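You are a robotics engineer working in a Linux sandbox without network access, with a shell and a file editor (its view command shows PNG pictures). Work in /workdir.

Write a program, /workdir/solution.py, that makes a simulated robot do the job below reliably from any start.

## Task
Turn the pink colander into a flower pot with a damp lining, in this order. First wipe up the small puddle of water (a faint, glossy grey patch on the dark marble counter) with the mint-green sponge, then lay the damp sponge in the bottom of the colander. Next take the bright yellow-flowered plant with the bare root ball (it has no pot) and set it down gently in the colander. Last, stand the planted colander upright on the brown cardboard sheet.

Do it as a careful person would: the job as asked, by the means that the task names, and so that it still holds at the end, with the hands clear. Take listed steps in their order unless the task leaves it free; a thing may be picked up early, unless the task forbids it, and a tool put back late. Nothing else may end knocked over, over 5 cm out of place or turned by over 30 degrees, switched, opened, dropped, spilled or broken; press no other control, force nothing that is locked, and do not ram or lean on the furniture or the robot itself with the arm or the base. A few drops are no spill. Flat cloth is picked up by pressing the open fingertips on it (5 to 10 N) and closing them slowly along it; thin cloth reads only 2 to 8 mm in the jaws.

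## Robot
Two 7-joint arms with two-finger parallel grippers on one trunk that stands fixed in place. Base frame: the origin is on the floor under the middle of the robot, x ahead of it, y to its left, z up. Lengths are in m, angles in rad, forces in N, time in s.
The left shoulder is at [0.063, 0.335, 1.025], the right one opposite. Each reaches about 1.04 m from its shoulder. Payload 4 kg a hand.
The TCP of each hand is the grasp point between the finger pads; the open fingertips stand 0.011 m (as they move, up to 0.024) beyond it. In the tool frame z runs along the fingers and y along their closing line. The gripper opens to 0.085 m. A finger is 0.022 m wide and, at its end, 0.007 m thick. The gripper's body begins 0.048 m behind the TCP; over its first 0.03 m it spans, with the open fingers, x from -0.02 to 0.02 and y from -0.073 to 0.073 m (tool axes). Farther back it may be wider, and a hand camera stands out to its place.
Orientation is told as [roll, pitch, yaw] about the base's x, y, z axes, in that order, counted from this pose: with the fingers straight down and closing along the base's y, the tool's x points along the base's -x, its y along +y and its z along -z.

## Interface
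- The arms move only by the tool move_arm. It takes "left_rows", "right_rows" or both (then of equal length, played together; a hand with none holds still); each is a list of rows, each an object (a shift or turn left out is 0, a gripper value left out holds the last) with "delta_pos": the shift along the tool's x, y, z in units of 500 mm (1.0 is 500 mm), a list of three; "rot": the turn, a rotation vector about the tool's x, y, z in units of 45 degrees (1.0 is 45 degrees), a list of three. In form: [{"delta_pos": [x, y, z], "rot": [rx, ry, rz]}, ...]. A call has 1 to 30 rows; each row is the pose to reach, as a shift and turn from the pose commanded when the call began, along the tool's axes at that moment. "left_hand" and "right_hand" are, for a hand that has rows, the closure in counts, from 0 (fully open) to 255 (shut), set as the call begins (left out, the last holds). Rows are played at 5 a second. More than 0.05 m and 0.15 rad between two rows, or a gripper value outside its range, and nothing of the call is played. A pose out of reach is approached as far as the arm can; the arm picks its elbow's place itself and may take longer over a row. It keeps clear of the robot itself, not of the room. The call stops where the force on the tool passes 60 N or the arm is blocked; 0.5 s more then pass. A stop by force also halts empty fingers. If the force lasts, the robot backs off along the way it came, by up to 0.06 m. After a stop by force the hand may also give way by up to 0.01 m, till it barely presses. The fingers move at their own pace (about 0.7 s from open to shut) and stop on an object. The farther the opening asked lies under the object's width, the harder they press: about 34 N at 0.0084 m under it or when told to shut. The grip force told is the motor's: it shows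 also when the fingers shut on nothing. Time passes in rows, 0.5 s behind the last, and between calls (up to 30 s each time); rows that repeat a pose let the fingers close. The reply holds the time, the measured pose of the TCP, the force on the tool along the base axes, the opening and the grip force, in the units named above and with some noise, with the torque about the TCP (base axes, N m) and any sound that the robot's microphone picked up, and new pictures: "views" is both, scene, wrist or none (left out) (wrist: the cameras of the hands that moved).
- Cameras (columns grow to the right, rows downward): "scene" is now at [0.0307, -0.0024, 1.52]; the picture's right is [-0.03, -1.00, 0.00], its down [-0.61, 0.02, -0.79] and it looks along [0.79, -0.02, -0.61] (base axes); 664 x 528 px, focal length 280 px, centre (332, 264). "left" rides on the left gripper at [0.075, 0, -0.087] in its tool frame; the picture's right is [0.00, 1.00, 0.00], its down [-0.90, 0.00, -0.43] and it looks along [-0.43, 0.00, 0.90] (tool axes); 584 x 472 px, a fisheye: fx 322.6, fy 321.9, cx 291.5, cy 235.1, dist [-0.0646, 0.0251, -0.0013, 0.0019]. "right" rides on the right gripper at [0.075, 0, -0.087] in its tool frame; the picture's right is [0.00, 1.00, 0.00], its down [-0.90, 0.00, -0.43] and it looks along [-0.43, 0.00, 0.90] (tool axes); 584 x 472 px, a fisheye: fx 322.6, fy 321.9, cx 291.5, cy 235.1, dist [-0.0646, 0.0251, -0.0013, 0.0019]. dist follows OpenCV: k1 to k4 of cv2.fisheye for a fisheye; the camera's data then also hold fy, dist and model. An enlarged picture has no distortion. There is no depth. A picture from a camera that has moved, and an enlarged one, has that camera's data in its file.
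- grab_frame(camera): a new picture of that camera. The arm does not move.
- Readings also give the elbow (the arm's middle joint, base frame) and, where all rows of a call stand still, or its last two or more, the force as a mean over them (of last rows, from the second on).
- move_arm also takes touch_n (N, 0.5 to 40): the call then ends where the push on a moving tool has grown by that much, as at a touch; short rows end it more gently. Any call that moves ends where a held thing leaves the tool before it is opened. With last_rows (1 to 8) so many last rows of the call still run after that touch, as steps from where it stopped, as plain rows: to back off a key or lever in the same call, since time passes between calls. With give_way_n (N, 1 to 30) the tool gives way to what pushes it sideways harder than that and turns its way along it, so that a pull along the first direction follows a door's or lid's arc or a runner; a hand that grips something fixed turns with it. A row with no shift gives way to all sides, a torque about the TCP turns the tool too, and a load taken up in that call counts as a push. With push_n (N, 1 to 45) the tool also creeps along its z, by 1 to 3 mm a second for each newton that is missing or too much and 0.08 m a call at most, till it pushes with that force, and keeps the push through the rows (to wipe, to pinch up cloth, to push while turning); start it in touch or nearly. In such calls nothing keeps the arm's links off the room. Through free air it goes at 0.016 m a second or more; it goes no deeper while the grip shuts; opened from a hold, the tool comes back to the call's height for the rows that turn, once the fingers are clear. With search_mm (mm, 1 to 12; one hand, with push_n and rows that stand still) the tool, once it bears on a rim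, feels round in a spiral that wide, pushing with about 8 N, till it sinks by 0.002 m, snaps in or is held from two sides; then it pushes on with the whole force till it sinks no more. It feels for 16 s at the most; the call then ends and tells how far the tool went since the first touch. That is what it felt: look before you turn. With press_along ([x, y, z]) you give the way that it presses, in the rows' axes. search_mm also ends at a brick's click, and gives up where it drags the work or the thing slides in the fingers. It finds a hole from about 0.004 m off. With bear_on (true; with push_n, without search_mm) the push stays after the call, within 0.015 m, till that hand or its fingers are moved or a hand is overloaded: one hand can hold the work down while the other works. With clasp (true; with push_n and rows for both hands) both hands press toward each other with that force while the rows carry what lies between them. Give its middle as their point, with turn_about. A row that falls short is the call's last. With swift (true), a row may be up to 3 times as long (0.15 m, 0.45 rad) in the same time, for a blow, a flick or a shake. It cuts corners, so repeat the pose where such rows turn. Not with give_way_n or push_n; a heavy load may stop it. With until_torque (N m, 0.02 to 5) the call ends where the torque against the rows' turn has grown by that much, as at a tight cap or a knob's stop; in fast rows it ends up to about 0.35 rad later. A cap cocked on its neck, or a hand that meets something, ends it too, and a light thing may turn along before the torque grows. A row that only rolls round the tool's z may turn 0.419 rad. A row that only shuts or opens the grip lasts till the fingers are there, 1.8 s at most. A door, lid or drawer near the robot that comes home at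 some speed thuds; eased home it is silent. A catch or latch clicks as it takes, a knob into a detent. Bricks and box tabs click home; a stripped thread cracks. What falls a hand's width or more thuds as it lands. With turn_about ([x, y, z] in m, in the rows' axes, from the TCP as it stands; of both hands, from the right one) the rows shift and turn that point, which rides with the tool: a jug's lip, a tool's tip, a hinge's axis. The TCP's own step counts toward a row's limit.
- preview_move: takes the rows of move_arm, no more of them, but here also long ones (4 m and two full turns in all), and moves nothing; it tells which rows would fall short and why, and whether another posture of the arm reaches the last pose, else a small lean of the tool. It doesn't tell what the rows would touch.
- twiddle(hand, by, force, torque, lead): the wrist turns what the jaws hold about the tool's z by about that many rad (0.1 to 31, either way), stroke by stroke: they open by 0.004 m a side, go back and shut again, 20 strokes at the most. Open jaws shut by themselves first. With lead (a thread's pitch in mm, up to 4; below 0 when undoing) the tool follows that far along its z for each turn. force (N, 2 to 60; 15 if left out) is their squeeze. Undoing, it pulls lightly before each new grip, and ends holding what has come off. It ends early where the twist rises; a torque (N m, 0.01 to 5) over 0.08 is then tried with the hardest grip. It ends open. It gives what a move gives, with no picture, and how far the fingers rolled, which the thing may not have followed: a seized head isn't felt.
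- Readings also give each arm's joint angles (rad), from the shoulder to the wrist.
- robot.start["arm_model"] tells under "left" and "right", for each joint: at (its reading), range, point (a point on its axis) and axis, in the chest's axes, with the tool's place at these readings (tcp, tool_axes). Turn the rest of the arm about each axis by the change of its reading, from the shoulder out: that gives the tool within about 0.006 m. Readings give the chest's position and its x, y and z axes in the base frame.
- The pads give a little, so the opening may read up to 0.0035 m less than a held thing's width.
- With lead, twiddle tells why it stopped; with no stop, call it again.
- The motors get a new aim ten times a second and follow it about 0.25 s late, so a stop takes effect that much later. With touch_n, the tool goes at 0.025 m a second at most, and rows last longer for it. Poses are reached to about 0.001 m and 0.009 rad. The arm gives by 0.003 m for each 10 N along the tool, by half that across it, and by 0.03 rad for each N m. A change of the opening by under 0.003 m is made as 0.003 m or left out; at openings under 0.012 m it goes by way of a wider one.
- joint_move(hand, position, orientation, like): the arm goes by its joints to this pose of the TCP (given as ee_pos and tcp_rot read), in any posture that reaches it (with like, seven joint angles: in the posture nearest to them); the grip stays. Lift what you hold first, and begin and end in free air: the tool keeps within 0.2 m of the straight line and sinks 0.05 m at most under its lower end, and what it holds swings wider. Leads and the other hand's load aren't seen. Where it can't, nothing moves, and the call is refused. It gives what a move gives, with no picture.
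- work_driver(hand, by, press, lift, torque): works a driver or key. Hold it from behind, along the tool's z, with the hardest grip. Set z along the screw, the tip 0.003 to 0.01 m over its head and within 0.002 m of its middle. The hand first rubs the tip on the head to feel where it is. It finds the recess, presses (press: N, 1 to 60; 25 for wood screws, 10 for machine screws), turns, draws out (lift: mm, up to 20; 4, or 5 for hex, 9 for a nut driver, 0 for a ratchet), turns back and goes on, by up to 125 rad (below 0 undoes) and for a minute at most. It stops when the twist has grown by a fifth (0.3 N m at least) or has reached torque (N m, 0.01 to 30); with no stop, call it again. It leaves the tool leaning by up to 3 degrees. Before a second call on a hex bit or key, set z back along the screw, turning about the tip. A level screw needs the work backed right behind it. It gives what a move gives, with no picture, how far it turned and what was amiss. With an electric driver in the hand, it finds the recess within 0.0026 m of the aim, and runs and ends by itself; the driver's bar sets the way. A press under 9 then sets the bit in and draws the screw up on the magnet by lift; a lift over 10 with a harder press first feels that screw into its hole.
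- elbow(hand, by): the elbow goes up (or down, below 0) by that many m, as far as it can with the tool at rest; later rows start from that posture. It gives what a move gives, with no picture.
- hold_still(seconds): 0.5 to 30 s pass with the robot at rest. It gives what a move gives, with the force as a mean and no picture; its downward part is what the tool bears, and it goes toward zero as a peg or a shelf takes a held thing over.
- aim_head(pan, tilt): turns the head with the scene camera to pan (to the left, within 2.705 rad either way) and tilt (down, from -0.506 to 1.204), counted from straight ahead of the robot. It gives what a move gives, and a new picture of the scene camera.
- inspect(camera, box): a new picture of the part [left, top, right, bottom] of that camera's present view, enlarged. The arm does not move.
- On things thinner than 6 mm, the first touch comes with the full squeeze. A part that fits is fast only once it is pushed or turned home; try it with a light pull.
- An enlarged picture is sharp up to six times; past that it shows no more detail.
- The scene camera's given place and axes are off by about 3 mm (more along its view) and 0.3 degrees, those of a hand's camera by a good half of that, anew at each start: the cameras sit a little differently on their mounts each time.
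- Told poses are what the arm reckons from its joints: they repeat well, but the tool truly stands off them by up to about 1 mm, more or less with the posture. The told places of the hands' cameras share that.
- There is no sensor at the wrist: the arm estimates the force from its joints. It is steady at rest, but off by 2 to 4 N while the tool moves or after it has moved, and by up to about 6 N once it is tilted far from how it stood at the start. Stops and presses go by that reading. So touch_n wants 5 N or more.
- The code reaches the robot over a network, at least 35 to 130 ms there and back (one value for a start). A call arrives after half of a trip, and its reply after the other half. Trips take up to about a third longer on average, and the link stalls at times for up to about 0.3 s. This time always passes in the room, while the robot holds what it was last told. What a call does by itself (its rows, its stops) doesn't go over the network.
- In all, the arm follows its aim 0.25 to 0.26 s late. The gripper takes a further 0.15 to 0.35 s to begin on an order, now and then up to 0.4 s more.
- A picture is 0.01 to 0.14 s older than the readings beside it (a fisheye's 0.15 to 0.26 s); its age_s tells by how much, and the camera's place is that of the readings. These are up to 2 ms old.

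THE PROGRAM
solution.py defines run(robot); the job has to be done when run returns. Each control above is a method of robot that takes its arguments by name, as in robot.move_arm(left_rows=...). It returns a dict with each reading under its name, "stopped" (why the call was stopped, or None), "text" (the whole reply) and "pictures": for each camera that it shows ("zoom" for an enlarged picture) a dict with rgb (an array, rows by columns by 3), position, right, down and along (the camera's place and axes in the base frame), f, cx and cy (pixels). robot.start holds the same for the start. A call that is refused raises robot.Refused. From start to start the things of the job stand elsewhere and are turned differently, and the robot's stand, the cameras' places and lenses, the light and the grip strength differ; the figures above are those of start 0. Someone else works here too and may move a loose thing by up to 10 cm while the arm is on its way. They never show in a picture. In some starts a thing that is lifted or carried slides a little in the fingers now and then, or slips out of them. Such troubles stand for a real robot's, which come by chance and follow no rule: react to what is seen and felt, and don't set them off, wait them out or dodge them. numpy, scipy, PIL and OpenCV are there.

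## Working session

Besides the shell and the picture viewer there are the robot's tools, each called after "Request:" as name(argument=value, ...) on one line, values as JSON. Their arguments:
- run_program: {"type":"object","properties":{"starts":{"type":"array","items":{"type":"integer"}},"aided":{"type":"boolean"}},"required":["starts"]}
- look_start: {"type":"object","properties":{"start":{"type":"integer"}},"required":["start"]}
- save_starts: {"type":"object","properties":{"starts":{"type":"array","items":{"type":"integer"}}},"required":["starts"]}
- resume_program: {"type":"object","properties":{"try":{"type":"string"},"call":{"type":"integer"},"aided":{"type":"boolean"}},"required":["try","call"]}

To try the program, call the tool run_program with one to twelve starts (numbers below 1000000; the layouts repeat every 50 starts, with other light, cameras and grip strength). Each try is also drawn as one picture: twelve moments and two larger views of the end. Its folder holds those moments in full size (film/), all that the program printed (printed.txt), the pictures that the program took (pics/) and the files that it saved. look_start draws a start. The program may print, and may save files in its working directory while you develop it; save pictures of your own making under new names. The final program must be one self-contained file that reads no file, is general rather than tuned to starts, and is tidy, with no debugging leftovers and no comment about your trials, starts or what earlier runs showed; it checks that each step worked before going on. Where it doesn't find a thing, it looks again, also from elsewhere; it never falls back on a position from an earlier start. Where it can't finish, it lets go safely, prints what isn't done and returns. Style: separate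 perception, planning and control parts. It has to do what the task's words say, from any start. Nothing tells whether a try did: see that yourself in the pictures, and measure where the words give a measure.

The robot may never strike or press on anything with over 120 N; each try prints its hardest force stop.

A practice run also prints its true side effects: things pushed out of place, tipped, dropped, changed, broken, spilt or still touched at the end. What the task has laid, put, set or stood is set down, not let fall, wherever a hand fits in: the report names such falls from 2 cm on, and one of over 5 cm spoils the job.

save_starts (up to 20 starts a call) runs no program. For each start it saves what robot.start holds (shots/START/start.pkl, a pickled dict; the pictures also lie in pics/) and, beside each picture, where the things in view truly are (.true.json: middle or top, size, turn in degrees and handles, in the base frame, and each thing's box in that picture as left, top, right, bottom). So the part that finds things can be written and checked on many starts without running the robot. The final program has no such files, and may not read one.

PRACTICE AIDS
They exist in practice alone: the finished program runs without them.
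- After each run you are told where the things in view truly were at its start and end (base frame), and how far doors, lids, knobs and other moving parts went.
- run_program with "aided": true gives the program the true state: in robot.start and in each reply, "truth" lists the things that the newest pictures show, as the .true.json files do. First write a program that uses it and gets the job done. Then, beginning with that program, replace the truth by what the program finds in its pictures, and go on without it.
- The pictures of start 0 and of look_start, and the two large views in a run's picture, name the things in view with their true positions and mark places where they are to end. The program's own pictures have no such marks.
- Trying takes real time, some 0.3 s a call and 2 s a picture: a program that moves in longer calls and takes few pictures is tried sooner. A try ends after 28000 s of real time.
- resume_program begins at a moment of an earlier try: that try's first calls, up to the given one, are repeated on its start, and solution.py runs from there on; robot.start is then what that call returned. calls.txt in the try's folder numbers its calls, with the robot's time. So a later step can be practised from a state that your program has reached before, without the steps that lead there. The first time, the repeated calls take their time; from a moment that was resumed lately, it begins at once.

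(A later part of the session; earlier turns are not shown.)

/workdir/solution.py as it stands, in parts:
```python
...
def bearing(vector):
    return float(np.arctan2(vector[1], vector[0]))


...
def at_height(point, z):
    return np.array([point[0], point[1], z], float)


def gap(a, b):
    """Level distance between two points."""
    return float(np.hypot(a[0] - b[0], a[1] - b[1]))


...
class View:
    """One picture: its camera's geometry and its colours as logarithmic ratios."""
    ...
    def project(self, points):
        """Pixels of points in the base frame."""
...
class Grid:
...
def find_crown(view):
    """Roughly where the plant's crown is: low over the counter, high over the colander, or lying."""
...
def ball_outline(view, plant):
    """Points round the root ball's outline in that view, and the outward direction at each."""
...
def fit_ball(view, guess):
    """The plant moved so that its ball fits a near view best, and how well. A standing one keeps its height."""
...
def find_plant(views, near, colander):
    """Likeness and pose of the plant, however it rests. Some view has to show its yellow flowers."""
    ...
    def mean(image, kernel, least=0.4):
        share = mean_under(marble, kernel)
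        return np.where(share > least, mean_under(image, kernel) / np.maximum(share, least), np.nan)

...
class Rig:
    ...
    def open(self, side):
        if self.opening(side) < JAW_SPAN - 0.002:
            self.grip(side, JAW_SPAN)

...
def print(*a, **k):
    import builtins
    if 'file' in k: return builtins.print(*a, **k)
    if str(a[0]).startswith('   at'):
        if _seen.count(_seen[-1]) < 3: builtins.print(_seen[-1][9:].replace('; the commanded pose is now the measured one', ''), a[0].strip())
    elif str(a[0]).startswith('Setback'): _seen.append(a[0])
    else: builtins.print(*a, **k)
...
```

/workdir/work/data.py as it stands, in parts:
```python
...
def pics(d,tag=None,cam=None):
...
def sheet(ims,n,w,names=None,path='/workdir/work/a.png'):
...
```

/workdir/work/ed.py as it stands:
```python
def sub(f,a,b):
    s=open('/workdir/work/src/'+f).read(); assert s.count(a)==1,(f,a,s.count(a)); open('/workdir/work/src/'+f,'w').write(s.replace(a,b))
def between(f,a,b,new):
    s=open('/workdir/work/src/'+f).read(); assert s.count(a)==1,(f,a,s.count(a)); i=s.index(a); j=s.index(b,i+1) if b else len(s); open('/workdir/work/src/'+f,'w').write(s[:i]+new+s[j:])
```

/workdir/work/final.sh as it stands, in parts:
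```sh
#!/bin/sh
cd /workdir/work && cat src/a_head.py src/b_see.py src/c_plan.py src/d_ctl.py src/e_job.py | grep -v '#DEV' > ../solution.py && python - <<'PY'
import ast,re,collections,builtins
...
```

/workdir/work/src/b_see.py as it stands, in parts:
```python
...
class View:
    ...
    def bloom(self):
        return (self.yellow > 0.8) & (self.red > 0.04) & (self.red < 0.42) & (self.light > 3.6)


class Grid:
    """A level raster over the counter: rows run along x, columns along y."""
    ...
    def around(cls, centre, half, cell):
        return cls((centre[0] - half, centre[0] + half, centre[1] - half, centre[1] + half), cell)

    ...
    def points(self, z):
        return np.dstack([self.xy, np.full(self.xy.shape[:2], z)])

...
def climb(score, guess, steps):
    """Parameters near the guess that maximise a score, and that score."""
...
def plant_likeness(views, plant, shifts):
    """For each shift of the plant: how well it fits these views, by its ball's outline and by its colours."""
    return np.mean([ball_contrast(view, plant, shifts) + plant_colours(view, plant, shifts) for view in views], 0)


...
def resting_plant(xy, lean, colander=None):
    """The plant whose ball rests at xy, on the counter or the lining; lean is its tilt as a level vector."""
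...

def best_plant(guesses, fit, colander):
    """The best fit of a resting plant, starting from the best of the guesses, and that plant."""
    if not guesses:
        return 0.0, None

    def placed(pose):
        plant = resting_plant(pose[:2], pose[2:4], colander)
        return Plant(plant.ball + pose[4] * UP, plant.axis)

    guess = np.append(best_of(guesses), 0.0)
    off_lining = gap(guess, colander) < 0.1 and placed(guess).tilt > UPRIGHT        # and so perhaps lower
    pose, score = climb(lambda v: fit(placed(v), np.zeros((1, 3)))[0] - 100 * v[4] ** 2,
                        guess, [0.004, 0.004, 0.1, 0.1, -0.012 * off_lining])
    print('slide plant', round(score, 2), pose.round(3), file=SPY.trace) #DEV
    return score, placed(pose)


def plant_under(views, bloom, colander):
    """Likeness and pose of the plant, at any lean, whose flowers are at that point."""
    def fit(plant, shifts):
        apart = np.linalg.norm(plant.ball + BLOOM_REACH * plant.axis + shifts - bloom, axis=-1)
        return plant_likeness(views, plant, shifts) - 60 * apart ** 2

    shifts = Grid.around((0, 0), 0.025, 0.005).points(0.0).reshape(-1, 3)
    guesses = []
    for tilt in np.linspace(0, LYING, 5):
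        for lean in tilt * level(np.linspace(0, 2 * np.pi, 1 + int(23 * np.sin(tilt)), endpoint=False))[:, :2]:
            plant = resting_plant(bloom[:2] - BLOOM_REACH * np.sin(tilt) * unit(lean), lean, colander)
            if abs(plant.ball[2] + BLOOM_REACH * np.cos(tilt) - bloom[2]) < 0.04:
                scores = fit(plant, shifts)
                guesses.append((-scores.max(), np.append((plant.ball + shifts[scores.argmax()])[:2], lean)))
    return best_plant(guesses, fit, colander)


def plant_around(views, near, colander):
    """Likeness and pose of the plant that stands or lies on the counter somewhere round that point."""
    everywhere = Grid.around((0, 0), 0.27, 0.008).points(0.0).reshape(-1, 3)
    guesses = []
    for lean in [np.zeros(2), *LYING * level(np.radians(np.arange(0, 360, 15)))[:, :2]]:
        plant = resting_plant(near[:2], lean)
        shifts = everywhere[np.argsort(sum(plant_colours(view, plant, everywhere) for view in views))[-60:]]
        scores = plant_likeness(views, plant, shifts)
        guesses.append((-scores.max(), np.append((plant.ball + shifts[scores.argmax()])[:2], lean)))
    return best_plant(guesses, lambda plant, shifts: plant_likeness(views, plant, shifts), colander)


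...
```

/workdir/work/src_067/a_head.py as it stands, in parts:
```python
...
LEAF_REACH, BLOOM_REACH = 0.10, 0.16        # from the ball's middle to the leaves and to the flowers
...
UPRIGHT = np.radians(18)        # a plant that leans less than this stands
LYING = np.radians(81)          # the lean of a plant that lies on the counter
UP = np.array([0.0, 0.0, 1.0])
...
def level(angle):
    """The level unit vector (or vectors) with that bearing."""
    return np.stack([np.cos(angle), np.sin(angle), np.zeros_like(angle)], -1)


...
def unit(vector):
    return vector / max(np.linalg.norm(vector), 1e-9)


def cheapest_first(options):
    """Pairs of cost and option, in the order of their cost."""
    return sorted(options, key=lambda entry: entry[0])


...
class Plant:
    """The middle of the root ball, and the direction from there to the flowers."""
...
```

View /workdir/work/a.png

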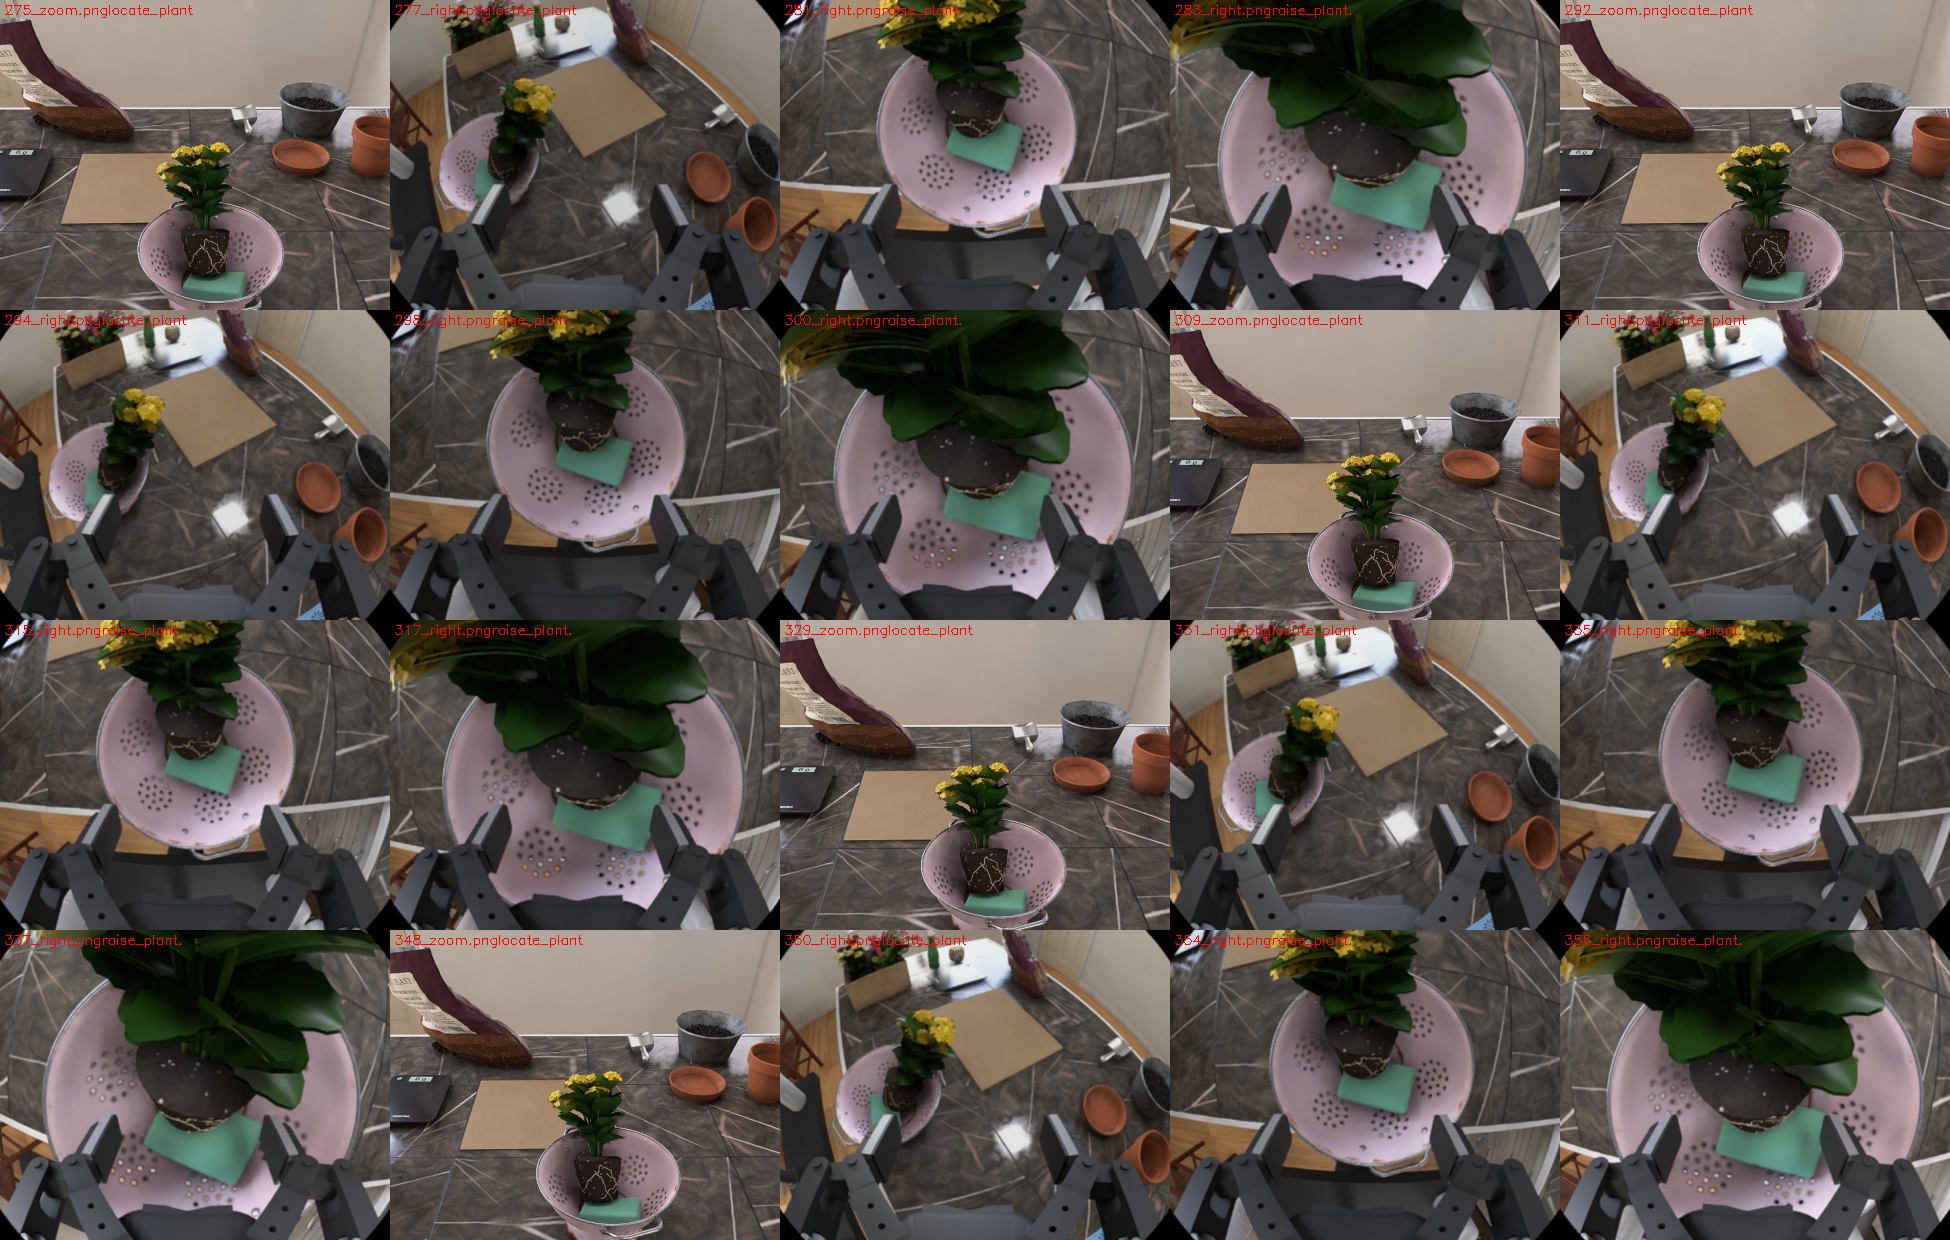

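```bash
cd /workdir/work; cat > t42.py <<'E'
import sys,numpy as np,cv2
sys.path.insert(0,'/workdir')
from data import *
import solution as S
P=pics('/workdir/runs/'+sys.argv[1])
ims=[];names=[]
def draw(p,pls):
    im=p['rgb'].copy(); v=S.View(p)
    im=cv2.resize(im,None,fx=2,fy=2)
    for pl,c in zip(pls,[(255,0,0),(0,255,255),(255,255,0)]):
        e=v.project(S.ball_outline(v,pl)[0])*2+.5
        cv2.polylines(im,[e.astype(np.int32)],True,c,1)
    c=(v.project(pls[0].ball)*2).astype(int); h=260
    im=cv2.copyMakeBorder(im,h,h,h,h,0)
    return im[c[1]:c[1]+2*h,c[0]:c[0]+2*h]
col=None
for i,p in enumerate(P):
    if p['tag'].startswith('raise_plant.take_plant') and P[i-1]['tag'].startswith('locate_plant'):
        j=i-1
        while P[j]['cam']!='zoom': j-=1
        col=S.at_height(p['truth']['colander']['centre'],S.COUNTER)
        near=S.find_crown(S.View(P[j-1]))
        lk,pl=max([S.find_plant([S.View(P[j]),S.View(P[k])],near,col) for k in range(j+1,i)],key=lambda e:e[0])
        f1,s1=S.fit_ball(S.View(p),pl); f2,s2=S.fit_ball(S.View(P[i+1]),f1)
        d=lambda q:f'{q.ball.round(3)} t{np.degrees(q.tilt):.0f} b{np.degrees(S.bearing(q.axis)):.0f}'
        print(round(lk,2),d(pl),'|',round(s1,2),d(f1),'|',round(s2,2),d(f2),'| T',p['truth']['yellow kalanchoe']['centre'],p['truth']['yellow kalanchoe']['tilt'])
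        for q in (P[j],P[i-1],p,P[i+1]): ims.append(draw(q,[pl,f1,f2]))
sheet(ims[:16],4,400)
E
python t42.py 068_start49
```

```text
Traceback (most recent call last):
  File "/workdir/work/t42.py", line 23, in <module>
    lk,pl=max([S.find_plant([S.View(P[j]),S.View(P[k])],near,col) for k in range(j+1,i)],key=lambda e:e[0])
               ~~~~~~~~~~~~^^^^^^^^^^^^^^^^^^^^^^^^^^^^^^^^^^^^^^
  File "/workdir/solution.py", line 545, in find_plant
    likeness, plant = plant_under(views, crossing([view.origin for view in views], sightings), colander)
                      ~~~~~~~~~~~^^^^^^^^^^^^^^^^^^^^^^^^^^^^^^^^^^^^^^^^^^^^^^^^^^^^^^^^^^^^^^^^^^^^^^^
  File "/workdir/solution.py", line 525, in plant_under
    return best_plant(guesses, fit, colander)
  File "/workdir/solution.py", line 507, in best_plant
    print('slide plant', round(score, 2), pose.round(3), file=SPY.trace) #DEV
                                                              ^^^
NameError: name 'SPY' is not defined
```

View /workdir/work/a.png

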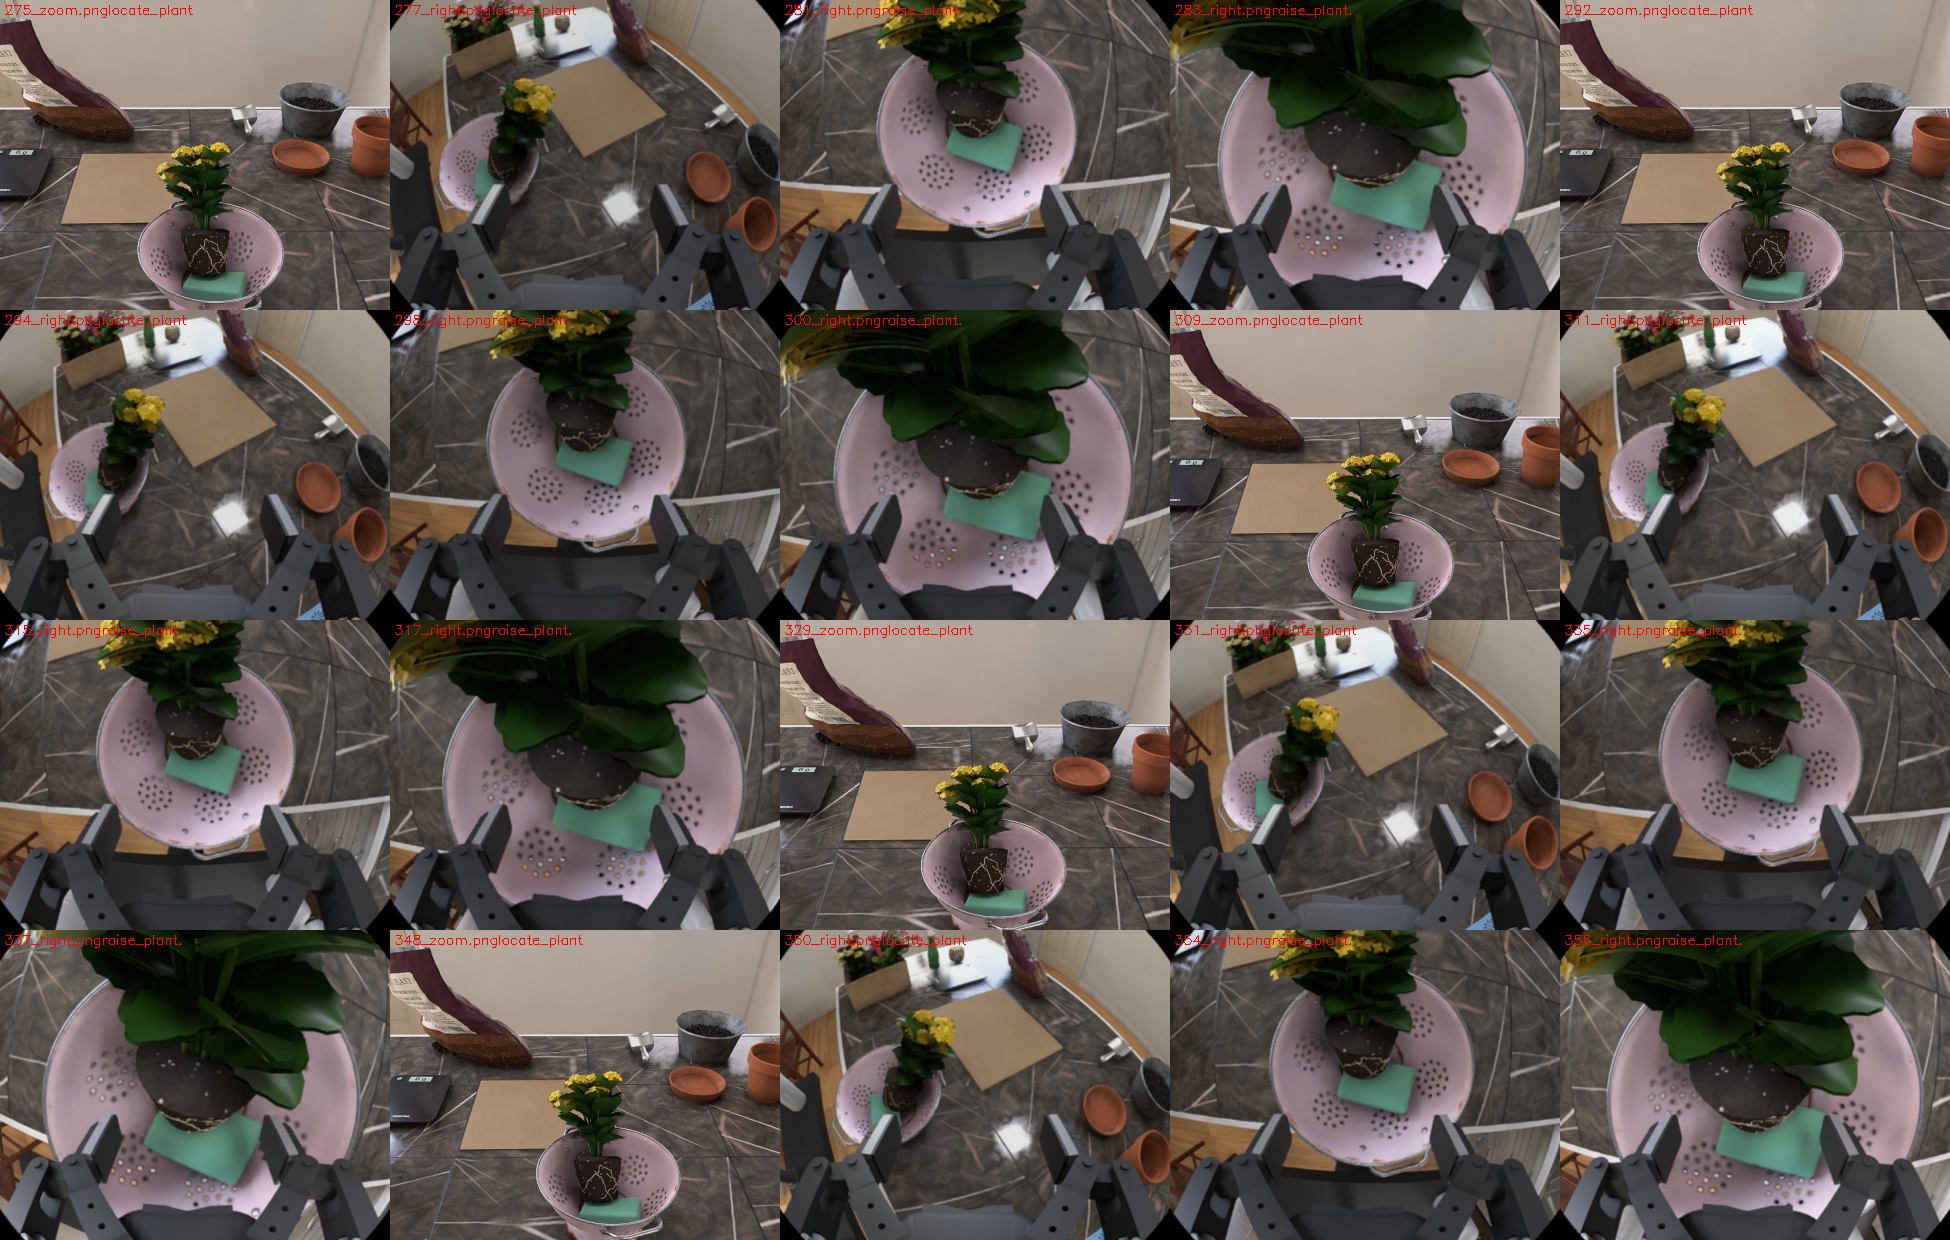

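```bash
cd /workdir/work; ./final.sh; python t42.py 068_start49
```

```text
undefined []
1685 lines
1.14 [ 0.531 -0.043  1.019] t58 b-1 | 0.41 [ 0.56  -0.039  0.998] t58 b-3 | 0.3 [ 0.553 -0.036  0.992] t58 b-9 | T [0.615, -0.027, 1.051] 37
1.15 [ 0.534 -0.043  1.019] t56 b-0 | 0.43 [ 0.564 -0.039  1.004] t56 b-5 | 0.28 [ 0.579 -0.039  1.014] t56 b-1 | T [0.615, -0.027, 1.051] 37
1.16 [ 0.533 -0.044  1.02 ] t57 b-1 | 0.42 [ 0.563 -0.039  1.001] t57 b-4 | 0.31 [ 0.579 -0.037  1.008] t57 b3 | T [0.615, -0.027, 1.051] 37
1.17 [ 0.536 -0.04   1.012] t54 b2 | 0.52 [ 0.564 -0.037  0.992] t54 b12 | 0.41 [ 0.559 -0.033  0.968] t54 b17 | T [0.613, -0.022, 1.048] 39
1.18 [ 0.539 -0.037  1.011] t55 b1 | 0.49 [ 0.568 -0.034  0.993] t55 b2 | 0.33 [ 0.564 -0.029  1.001] t55 b-10 | T [0.615, -0.018, 1.048] 39
```

View /workdir/work/a.png

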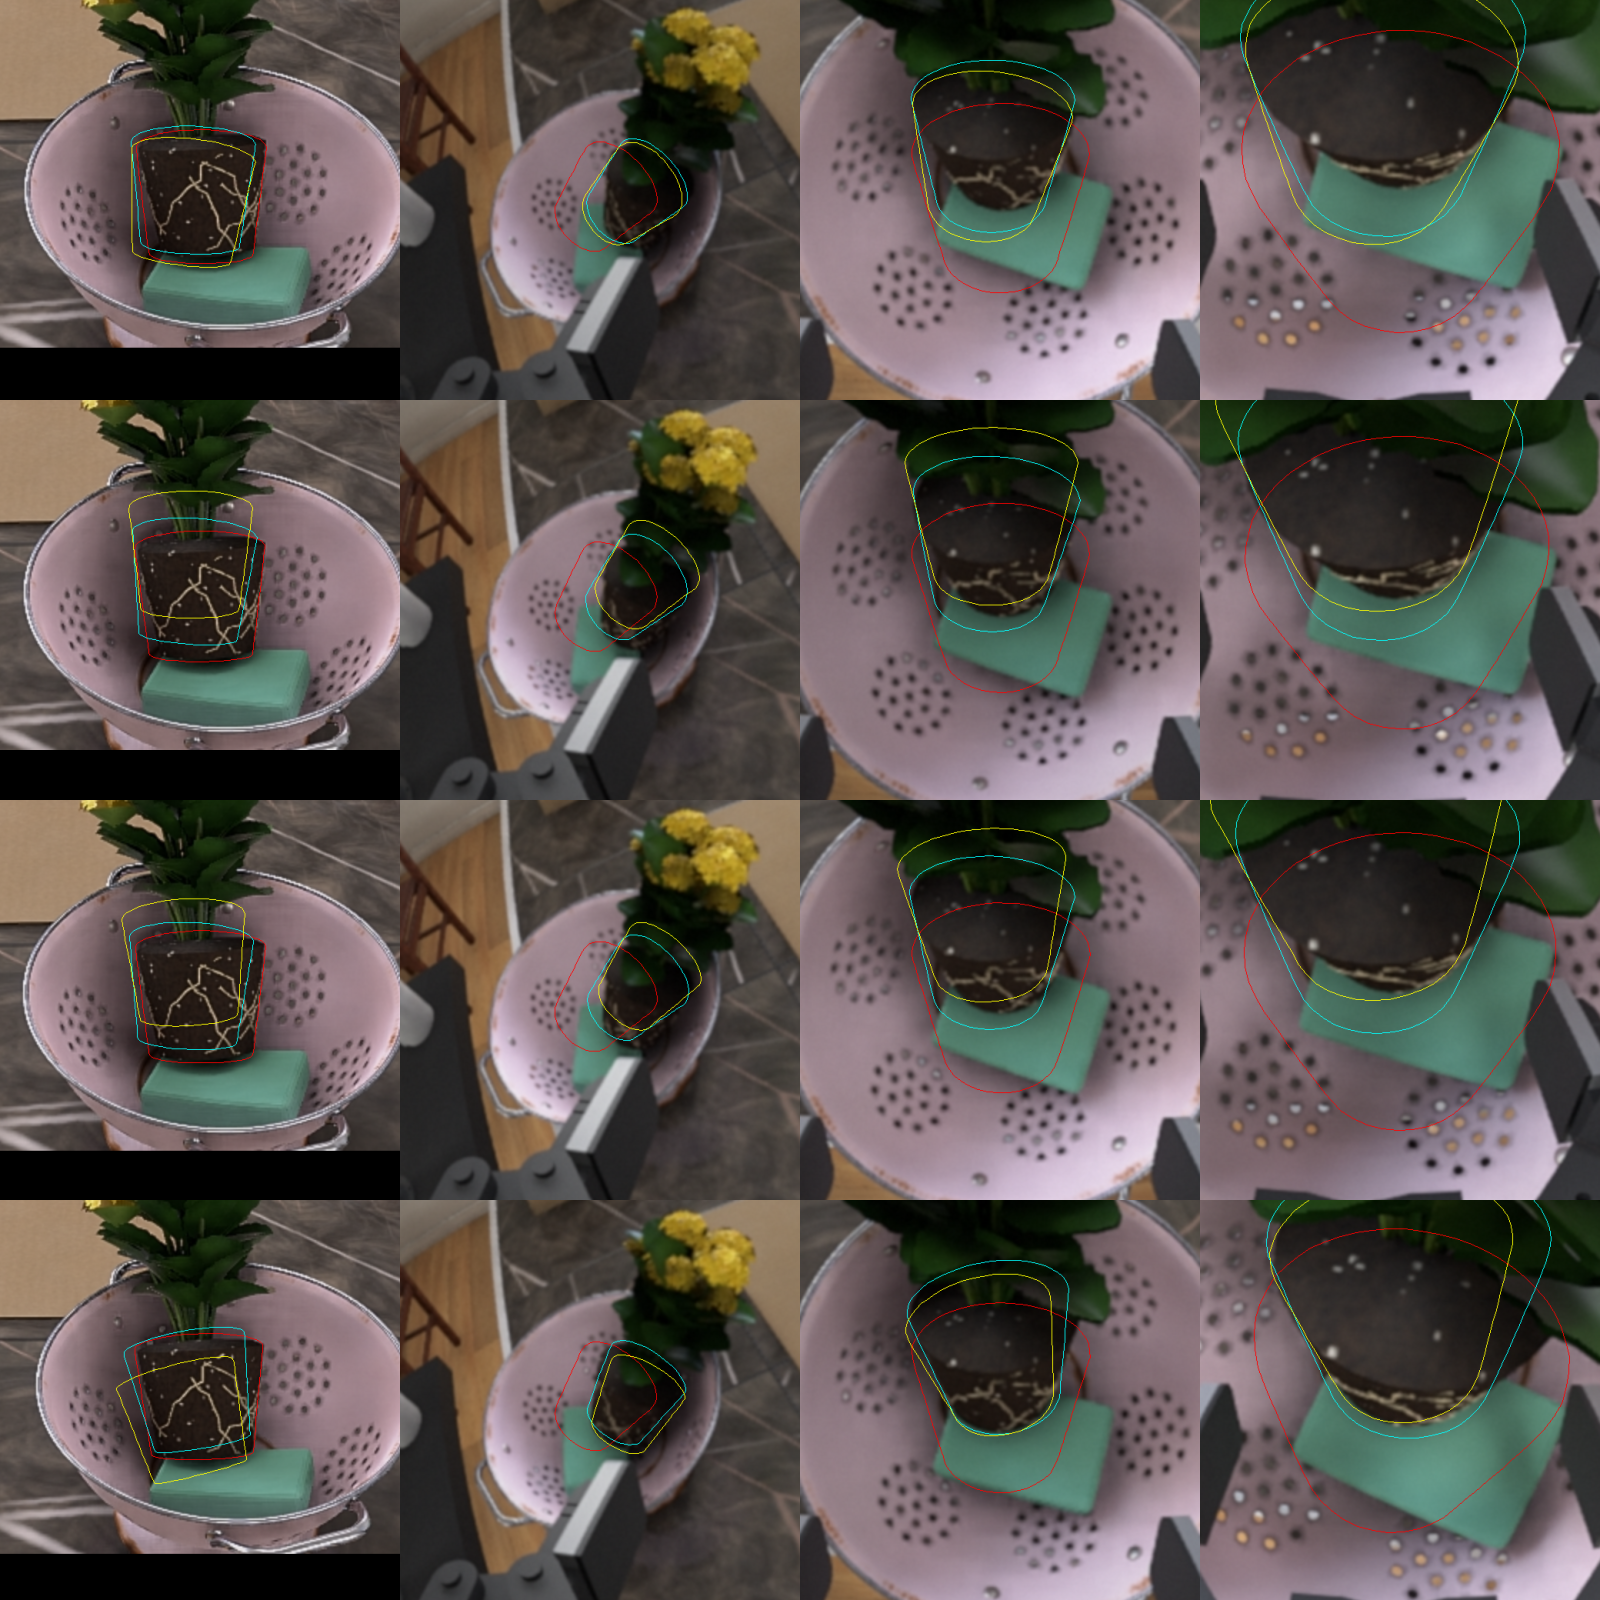

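```bash
cd /workdir/work; cat > t43.py <<'E'
# regression: find_plant on all traced looks at a plant in the colander
import sys,os,pickle,numpy as np,glob
os.environ['OMP_NUM_THREADS']='1'
sys.path.insert(0,'/workdir')
from data import *
import solution as S
from multiprocessing import Pool
cv2.setNumThreads(1)
def one(d):
    try: P=pics(d)
    except Exception as e: return []
    out=[];seen=set()
    for j,p in enumerate(P[:-1]):
        if p['cam']=='zoom' and p['tag'].endswith('inspect_plant') and P[j+1]['tag'].endswith('inspect_plant') and P[j+1]['cam'] in('left','right') and P[j-1]['cam']=='scene':
            T=P[j+1]['truth']; t=T.get('yellow kalanchoe'); c=T.get('colander')
            if not t or not c: continue
            key=tuple(np.round(t['centre'],2))
            if key in seen or S.gap(t['centre'],c['centre'])>0.17 or t['centre'][2]<1.03: continue
            seen.add(key)
            col=S.at_height(c['centre'],c['centre'][2]-0.066)
            near=S.find_crown(S.View(P[j-1]))
            if near is None or S.gap(near,t['centre'])>0.3: continue
            lk,pl=S.find_plant([S.View(p),S.View(P[j+1])],near,col)
            if pl is None: out.append((os.path.basename(d),p['file'][-12:-9],t['tilt'],0,0,np.ones(3))); continue
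            out.append((os.path.basename(d),p['file'][-12:-9],t['tilt'],np.degrees(pl.tilt),lk,pl.ball+0.0775*pl.axis-t['centre']))
    return out
if __name__=='__main__':
    D=[d for d in sorted(glob.glob('/workdir/runs/0*_start*')) if int(os.path.basename(d)[:3])>=40 and os.path.exists(d+'/piclog.json')]
    R=sum(Pool(os.cpu_count()).map(one,D,1),[])
    pickle.dump(R,open(sys.argv[1],'wb'))
    for r in R:
        if r[2]>=15 or r[3]>=15: print(r[0],r[1],'T',r[2],'est %.0f'%r[3],'lk %.2f'%r[4],(r[5]*1e3).round())
    U=[r for r in R if r[2]<15]; F=[r for r in R if r[2]>=15]
    print('upright',len(U),'max est',max(r[3] for r in U),'min lk',min(r[4] for r in U))
    print('fallen',len(F),'tilt err',np.mean([abs(r[3]-r[2]) for r in F]),'pos',np.mean([np.linalg.norm(r[5]) for r in F]))
E
nproc; time python t43.py /tmp/r0.pkl
```

```text
2
050_start11 203 T 54 est 57 lk 1.36 [11. -4.  6.]
050_start14 223 T 42 est 44 lk 1.54 [ 5. 11.  6.]
050_start14 250 T 42 est 40 lk 1.61 [-1. 12. 15.]
050_start26 241 T 59 est 57 lk 1.68 [13. -8. 12.]
051_start5 156 T 43 est 55 lk 1.01 [12. 10.  5.]
051_start5 178 T 39 est 88 lk 0.55 [ -9. -57. -54.]
051_start5 208 T 42 est 4 lk 0.87 [-12.  48. -28.]
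051_start5 337 T 42 est 46 lk 1.07 [-10.   8.  19.]
051_start5 362 T 42 est 43 lk 1.33 [ 1.  7. 15.]
052_start5 217 T 42 est 3 lk 0.88 [-11.  49. -28.]
053_start5 218 T 42 est 7 lk 0.86 [ -5.  44. -26.]
054_start64 274 T 45 est 45 lk 1.05 [ 1. 13. 11.]
055_start51 237 T 41 est 24 lk 1.14 [ 43. -14. -30.]
055_start51 272 T 41 est 52 lk 1.25 [-13. -13.  -7.]
055_start66 214 T 19 est 17 lk 1.46 [15. -9. -1.]
064_start2 162 T 31 est 26 lk 1.58 [-3. -9.  3.]
064_start2 192 T 32 est 31 lk 1.31 [ 3. -8. -5.]
065_start52 319 T 37 est 33 lk 1.64 [-13. -13.  13.]
065_start52 347 T 37 est 40 lk 1.10 [ -1. -25.  15.]
066_start52 316 T 36 est 37 lk 1.71 [ -2. -12.   8.]
068_start49 238 T 37 est 38 lk 1.70 [  4. -16.   0.]
068_start49 275 T 37 est 58 lk 1.14 [-18. -18.   9.]
068_start49 329 T 39 est 54 lk 1.17 [-14. -16.   9.]
068_start49 348 T 39 est 55 lk 1.18 [-12. -17.   8.]
upright 174 max est 14.946470291033757 min lk 1.1030801986136392
fallen 24 tilt err 11.892293340124198 pos 0.02697899952847096
real	2m2.300s
user	3m28.568s
sys	0m4.313s
```

```bash
cd /workdir/work; grep -n "DEV" src/*.py | cut -c1-150; cat > /tmp/e.py <<'E'
from ed import *
between('b_see.py','def best_plant(','def plant_around(','''def best_plant(guesses, fit, colander):
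    """The best fit of a resting plant, starting from the few best guesses, and that plant.

    A guess holds the ball's x and y, the lean, and how much higher the ball is than on the lining.
    """
    def placed(pose):
        plant = resting_plant(pose[:2], pose[2:4], colander)
        return Plant(plant.ball + pose[4] * UP, plant.axis)

    fits = [(0.0, None)]
    for _, guess in cheapest_first(guesses)[:3]:
        pose, score = climb(lambda v: fit(placed(v), np.zeros((1, 3)))[0] - 100 * v[4] ** 2,
                            guess, [0.004, 0.004, 0.1, 0.1, -0.012 * may_be_off_lining(placed(guess), colander)])
        fits.append((score, placed(pose)))
    return max(fits, key=lambda entry: entry[0])


def may_be_off_lining(plant, colander):
    return gap(plant.ball, colander) < 0.1 and plant.tilt > UPRIGHT


def plant_under(views, bloom, colander):
    """Likeness and pose of the plant, at any lean, whose flowers are at that point."""
    def fit(plant, shifts):
        apart = np.linalg.norm(plant.ball + BLOOM_REACH * plant.axis + shifts - bloom, axis=-1)
        return plant_likeness(views, plant, shifts) - 60 * apart ** 2

    grid = Grid.around((0, 0), 0.025, 0.005)
    guesses = []
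    for tilt in np.linspace(0, LYING, 5):
        for lean in tilt * level(np.linspace(0, 2 * np.pi, 1 + int(23 * np.sin(tilt)), endpoint=False))[:, :2]:
            plant = resting_plant(bloom[:2] - BLOOM_REACH * np.sin(tilt) * unit(lean), lean, colander)
            for rise in (0.0, -0.02) if may_be_off_lining(plant, colander) else (0.0,):
                if abs(plant.ball[2] + rise + BLOOM_REACH * np.cos(tilt) - bloom[2]) < 0.04:
                    shifts = grid.points(rise).reshape(-1, 3)
                    scores = fit(plant, shifts)
                    guesses.append((-scores.max(), np.array([*(plant.ball + shifts[scores.argmax()])[:2], *lean, rise])))
    return best_plant(guesses, fit, colander)


''')
sub('b_see.py',"np.append((plant.ball + shifts[scores.argmax()])[:2], lean)))\n    return best_plant(guesses, lambda","np.array([*(plant.ball + shifts[scores.argmax()])[:2], *lean, 0.0])))\n    return best_plant(guesses, lambda")
E
PYTHONPATH=. python /tmp/e.py; ./final.sh; time python t43.py /tmp/r1.pkl
```

```text
src/b_see.py:208:    print('slide handles', both.max().round(2), both[abs(wrap(yaws[:180] - yaws[both.argmax()], np.pi)) > 0.3].max().round(2), file=S
src/b_see.py:337:    print('slide ball', round(score, 2), change.round(3), file=SPY.trace) #DEV
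src/b_see.py:371:    print('slide plant', round(score, 2), pose.round(3), file=SPY.trace) #DEV
src/b_see.py:454:    print('slide', (slide * [1e3, 1e3, 57.3]).round(1), round(score, 2), len(face), file=SPY.trace) #DEV
src/b_see.py:512:        print('slide wet', size, len(views), centre.round(3), round(score.max(), 3), file=SPY.trace) #DEV
src/e_job.py:497:            print(f'   at {SPY.n} {SPY.tag}') #DEV
undefined []
528 121                     guesses.append((-scores.max(), np.array([*(plant.ball + shifts[scores.argmax()])[:2], *lean, rise])))
1692 lines
050_start11 203 T 54 est 59 lk 1.59 [ 13.   5. -10.]
050_start14 223 T 42 est 42 lk 1.56 [ 5. 15.  8.]
050_start14 250 T 42 est 40 lk 1.61 [-1. 12. 15.]
050_start26 241 T 59 est 57 lk 1.68 [12. -8. 13.]
051_start5 156 T 43 est 41 lk 1.01 [15.  8. 11.]
051_start5 178 T 39 est 40 lk 0.97 [-4.  3. -1.]
051_start5 208 T 42 est 4 lk 0.87 [-12.  48. -28.]
051_start5 337 T 42 est 42 lk 1.24 [6. 7. 2.]
051_start5 362 T 42 est 41 lk 1.58 [13.  2.  2.]
052_start5 217 T 42 est 3 lk 0.88 [-11.  49. -28.]
053_start5 218 T 42 est 7 lk 0.86 [ -5.  44. -26.]
054_start64 274 T 45 est 44 lk 1.07 [-6. -4.  7.]
055_start51 237 T 41 est 40 lk 1.58 [  4. -17.  -5.]
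055_start51 272 T 41 est 32 lk 1.36 [-18. -13.   1.]
055_start66 214 T 19 est 17 lk 1.46 [ 15. -10.  -1.]
064_start2 162 T 31 est 25 lk 1.58 [-4. -9.  3.]
064_start2 192 T 32 est 31 lk 1.31 [ 4. -8. -7.]
065_start52 319 T 37 est 37 lk 1.67 [ -7. -11.   8.]
065_start52 347 T 37 est 34 lk 1.44 [ -6. -15.   5.]
066_start52 316 T 36 est 37 lk 1.71 [ -1. -11.   7.]
068_start49 238 T 37 est 38 lk 1.70 [  4. -16.   0.]
068_start49 275 T 37 est 30 lk 1.50 [-12. -18.   8.]
068_start49 329 T 39 est 37 lk 1.51 [ -7. -15.   5.]
068_start49 348 T 39 est 36 lk 1.50 [ -8. -15.   4.]
upright 174 max est 14.580950837627162 min lk 1.1794361746741358
fallen 24 tilt err 6.739642067671073 pos 0.020700393463111776
real	3m33.950s
user	6m50.437s
sys	0m2.723s
```

```bash
cd /workdir/work; cat > /tmp/e.py <<'E'
from ed import *
sub('b_see.py',"""                    guesses.append((-scores.max(), np.array([*(plant.ball + shifts[scores.argmax()])[:2], *lean, rise])))
""","""                    x, y, _ = plant.ball + shifts[scores.argmax()]
                    guesses.append((-scores.max(), np.array([x, y, *lean, rise])))
""")
sub('b_see.py',"""        guesses.append((-scores.max(), np.array([*(plant.ball + shifts[scores.argmax()])[:2], *lean, 0.0])))
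""","""        x, y, _ = plant.ball + shifts[scores.argmax()]
        guesses.append((-scores.max(), np.array([x, y, *lean, 0.0])))
""")
E
PYTHONPATH=. python /tmp/e.py; ./final.sh; python t42.py 068_start49
```

```text
undefined []
1694 lines
1.5 [ 0.564 -0.048  0.992] t30 b4 | 0.53 [ 0.568 -0.043  0.988] t30 b6 | 0.57 [ 0.565 -0.044  0.988] t30 b7 | T [0.615, -0.027, 1.051] 37
1.49 [ 0.563 -0.049  0.991] t33 b9 | 0.59 [ 0.567 -0.043  0.986] t33 b9 | 0.58 [ 0.565 -0.043  0.985] t33 b9 | T [0.615, -0.027, 1.051] 37
1.49 [ 0.564 -0.048  0.991] t32 b7 | 0.58 [ 0.567 -0.042  0.986] t32 b9 | 0.56 [ 0.559 -0.042  0.976] t32 b14 | T [0.615, -0.027, 1.051] 37
1.51 [ 0.559 -0.042  0.991] t37 b7 | 0.59 [ 0.563 -0.037  0.99 ] t37 b9 | 0.61 [ 0.563 -0.038  0.99 ] t37 b5 | T [0.613, -0.022, 1.048] 39
1.5 [ 0.562 -0.039  0.99 ] t36 b8 | 0.59 [ 0.566 -0.034  0.986] t36 b7 | 0.6 [ 0.566 -0.035  0.991] t36 b8 | T [0.615, -0.018, 1.048] 39
```

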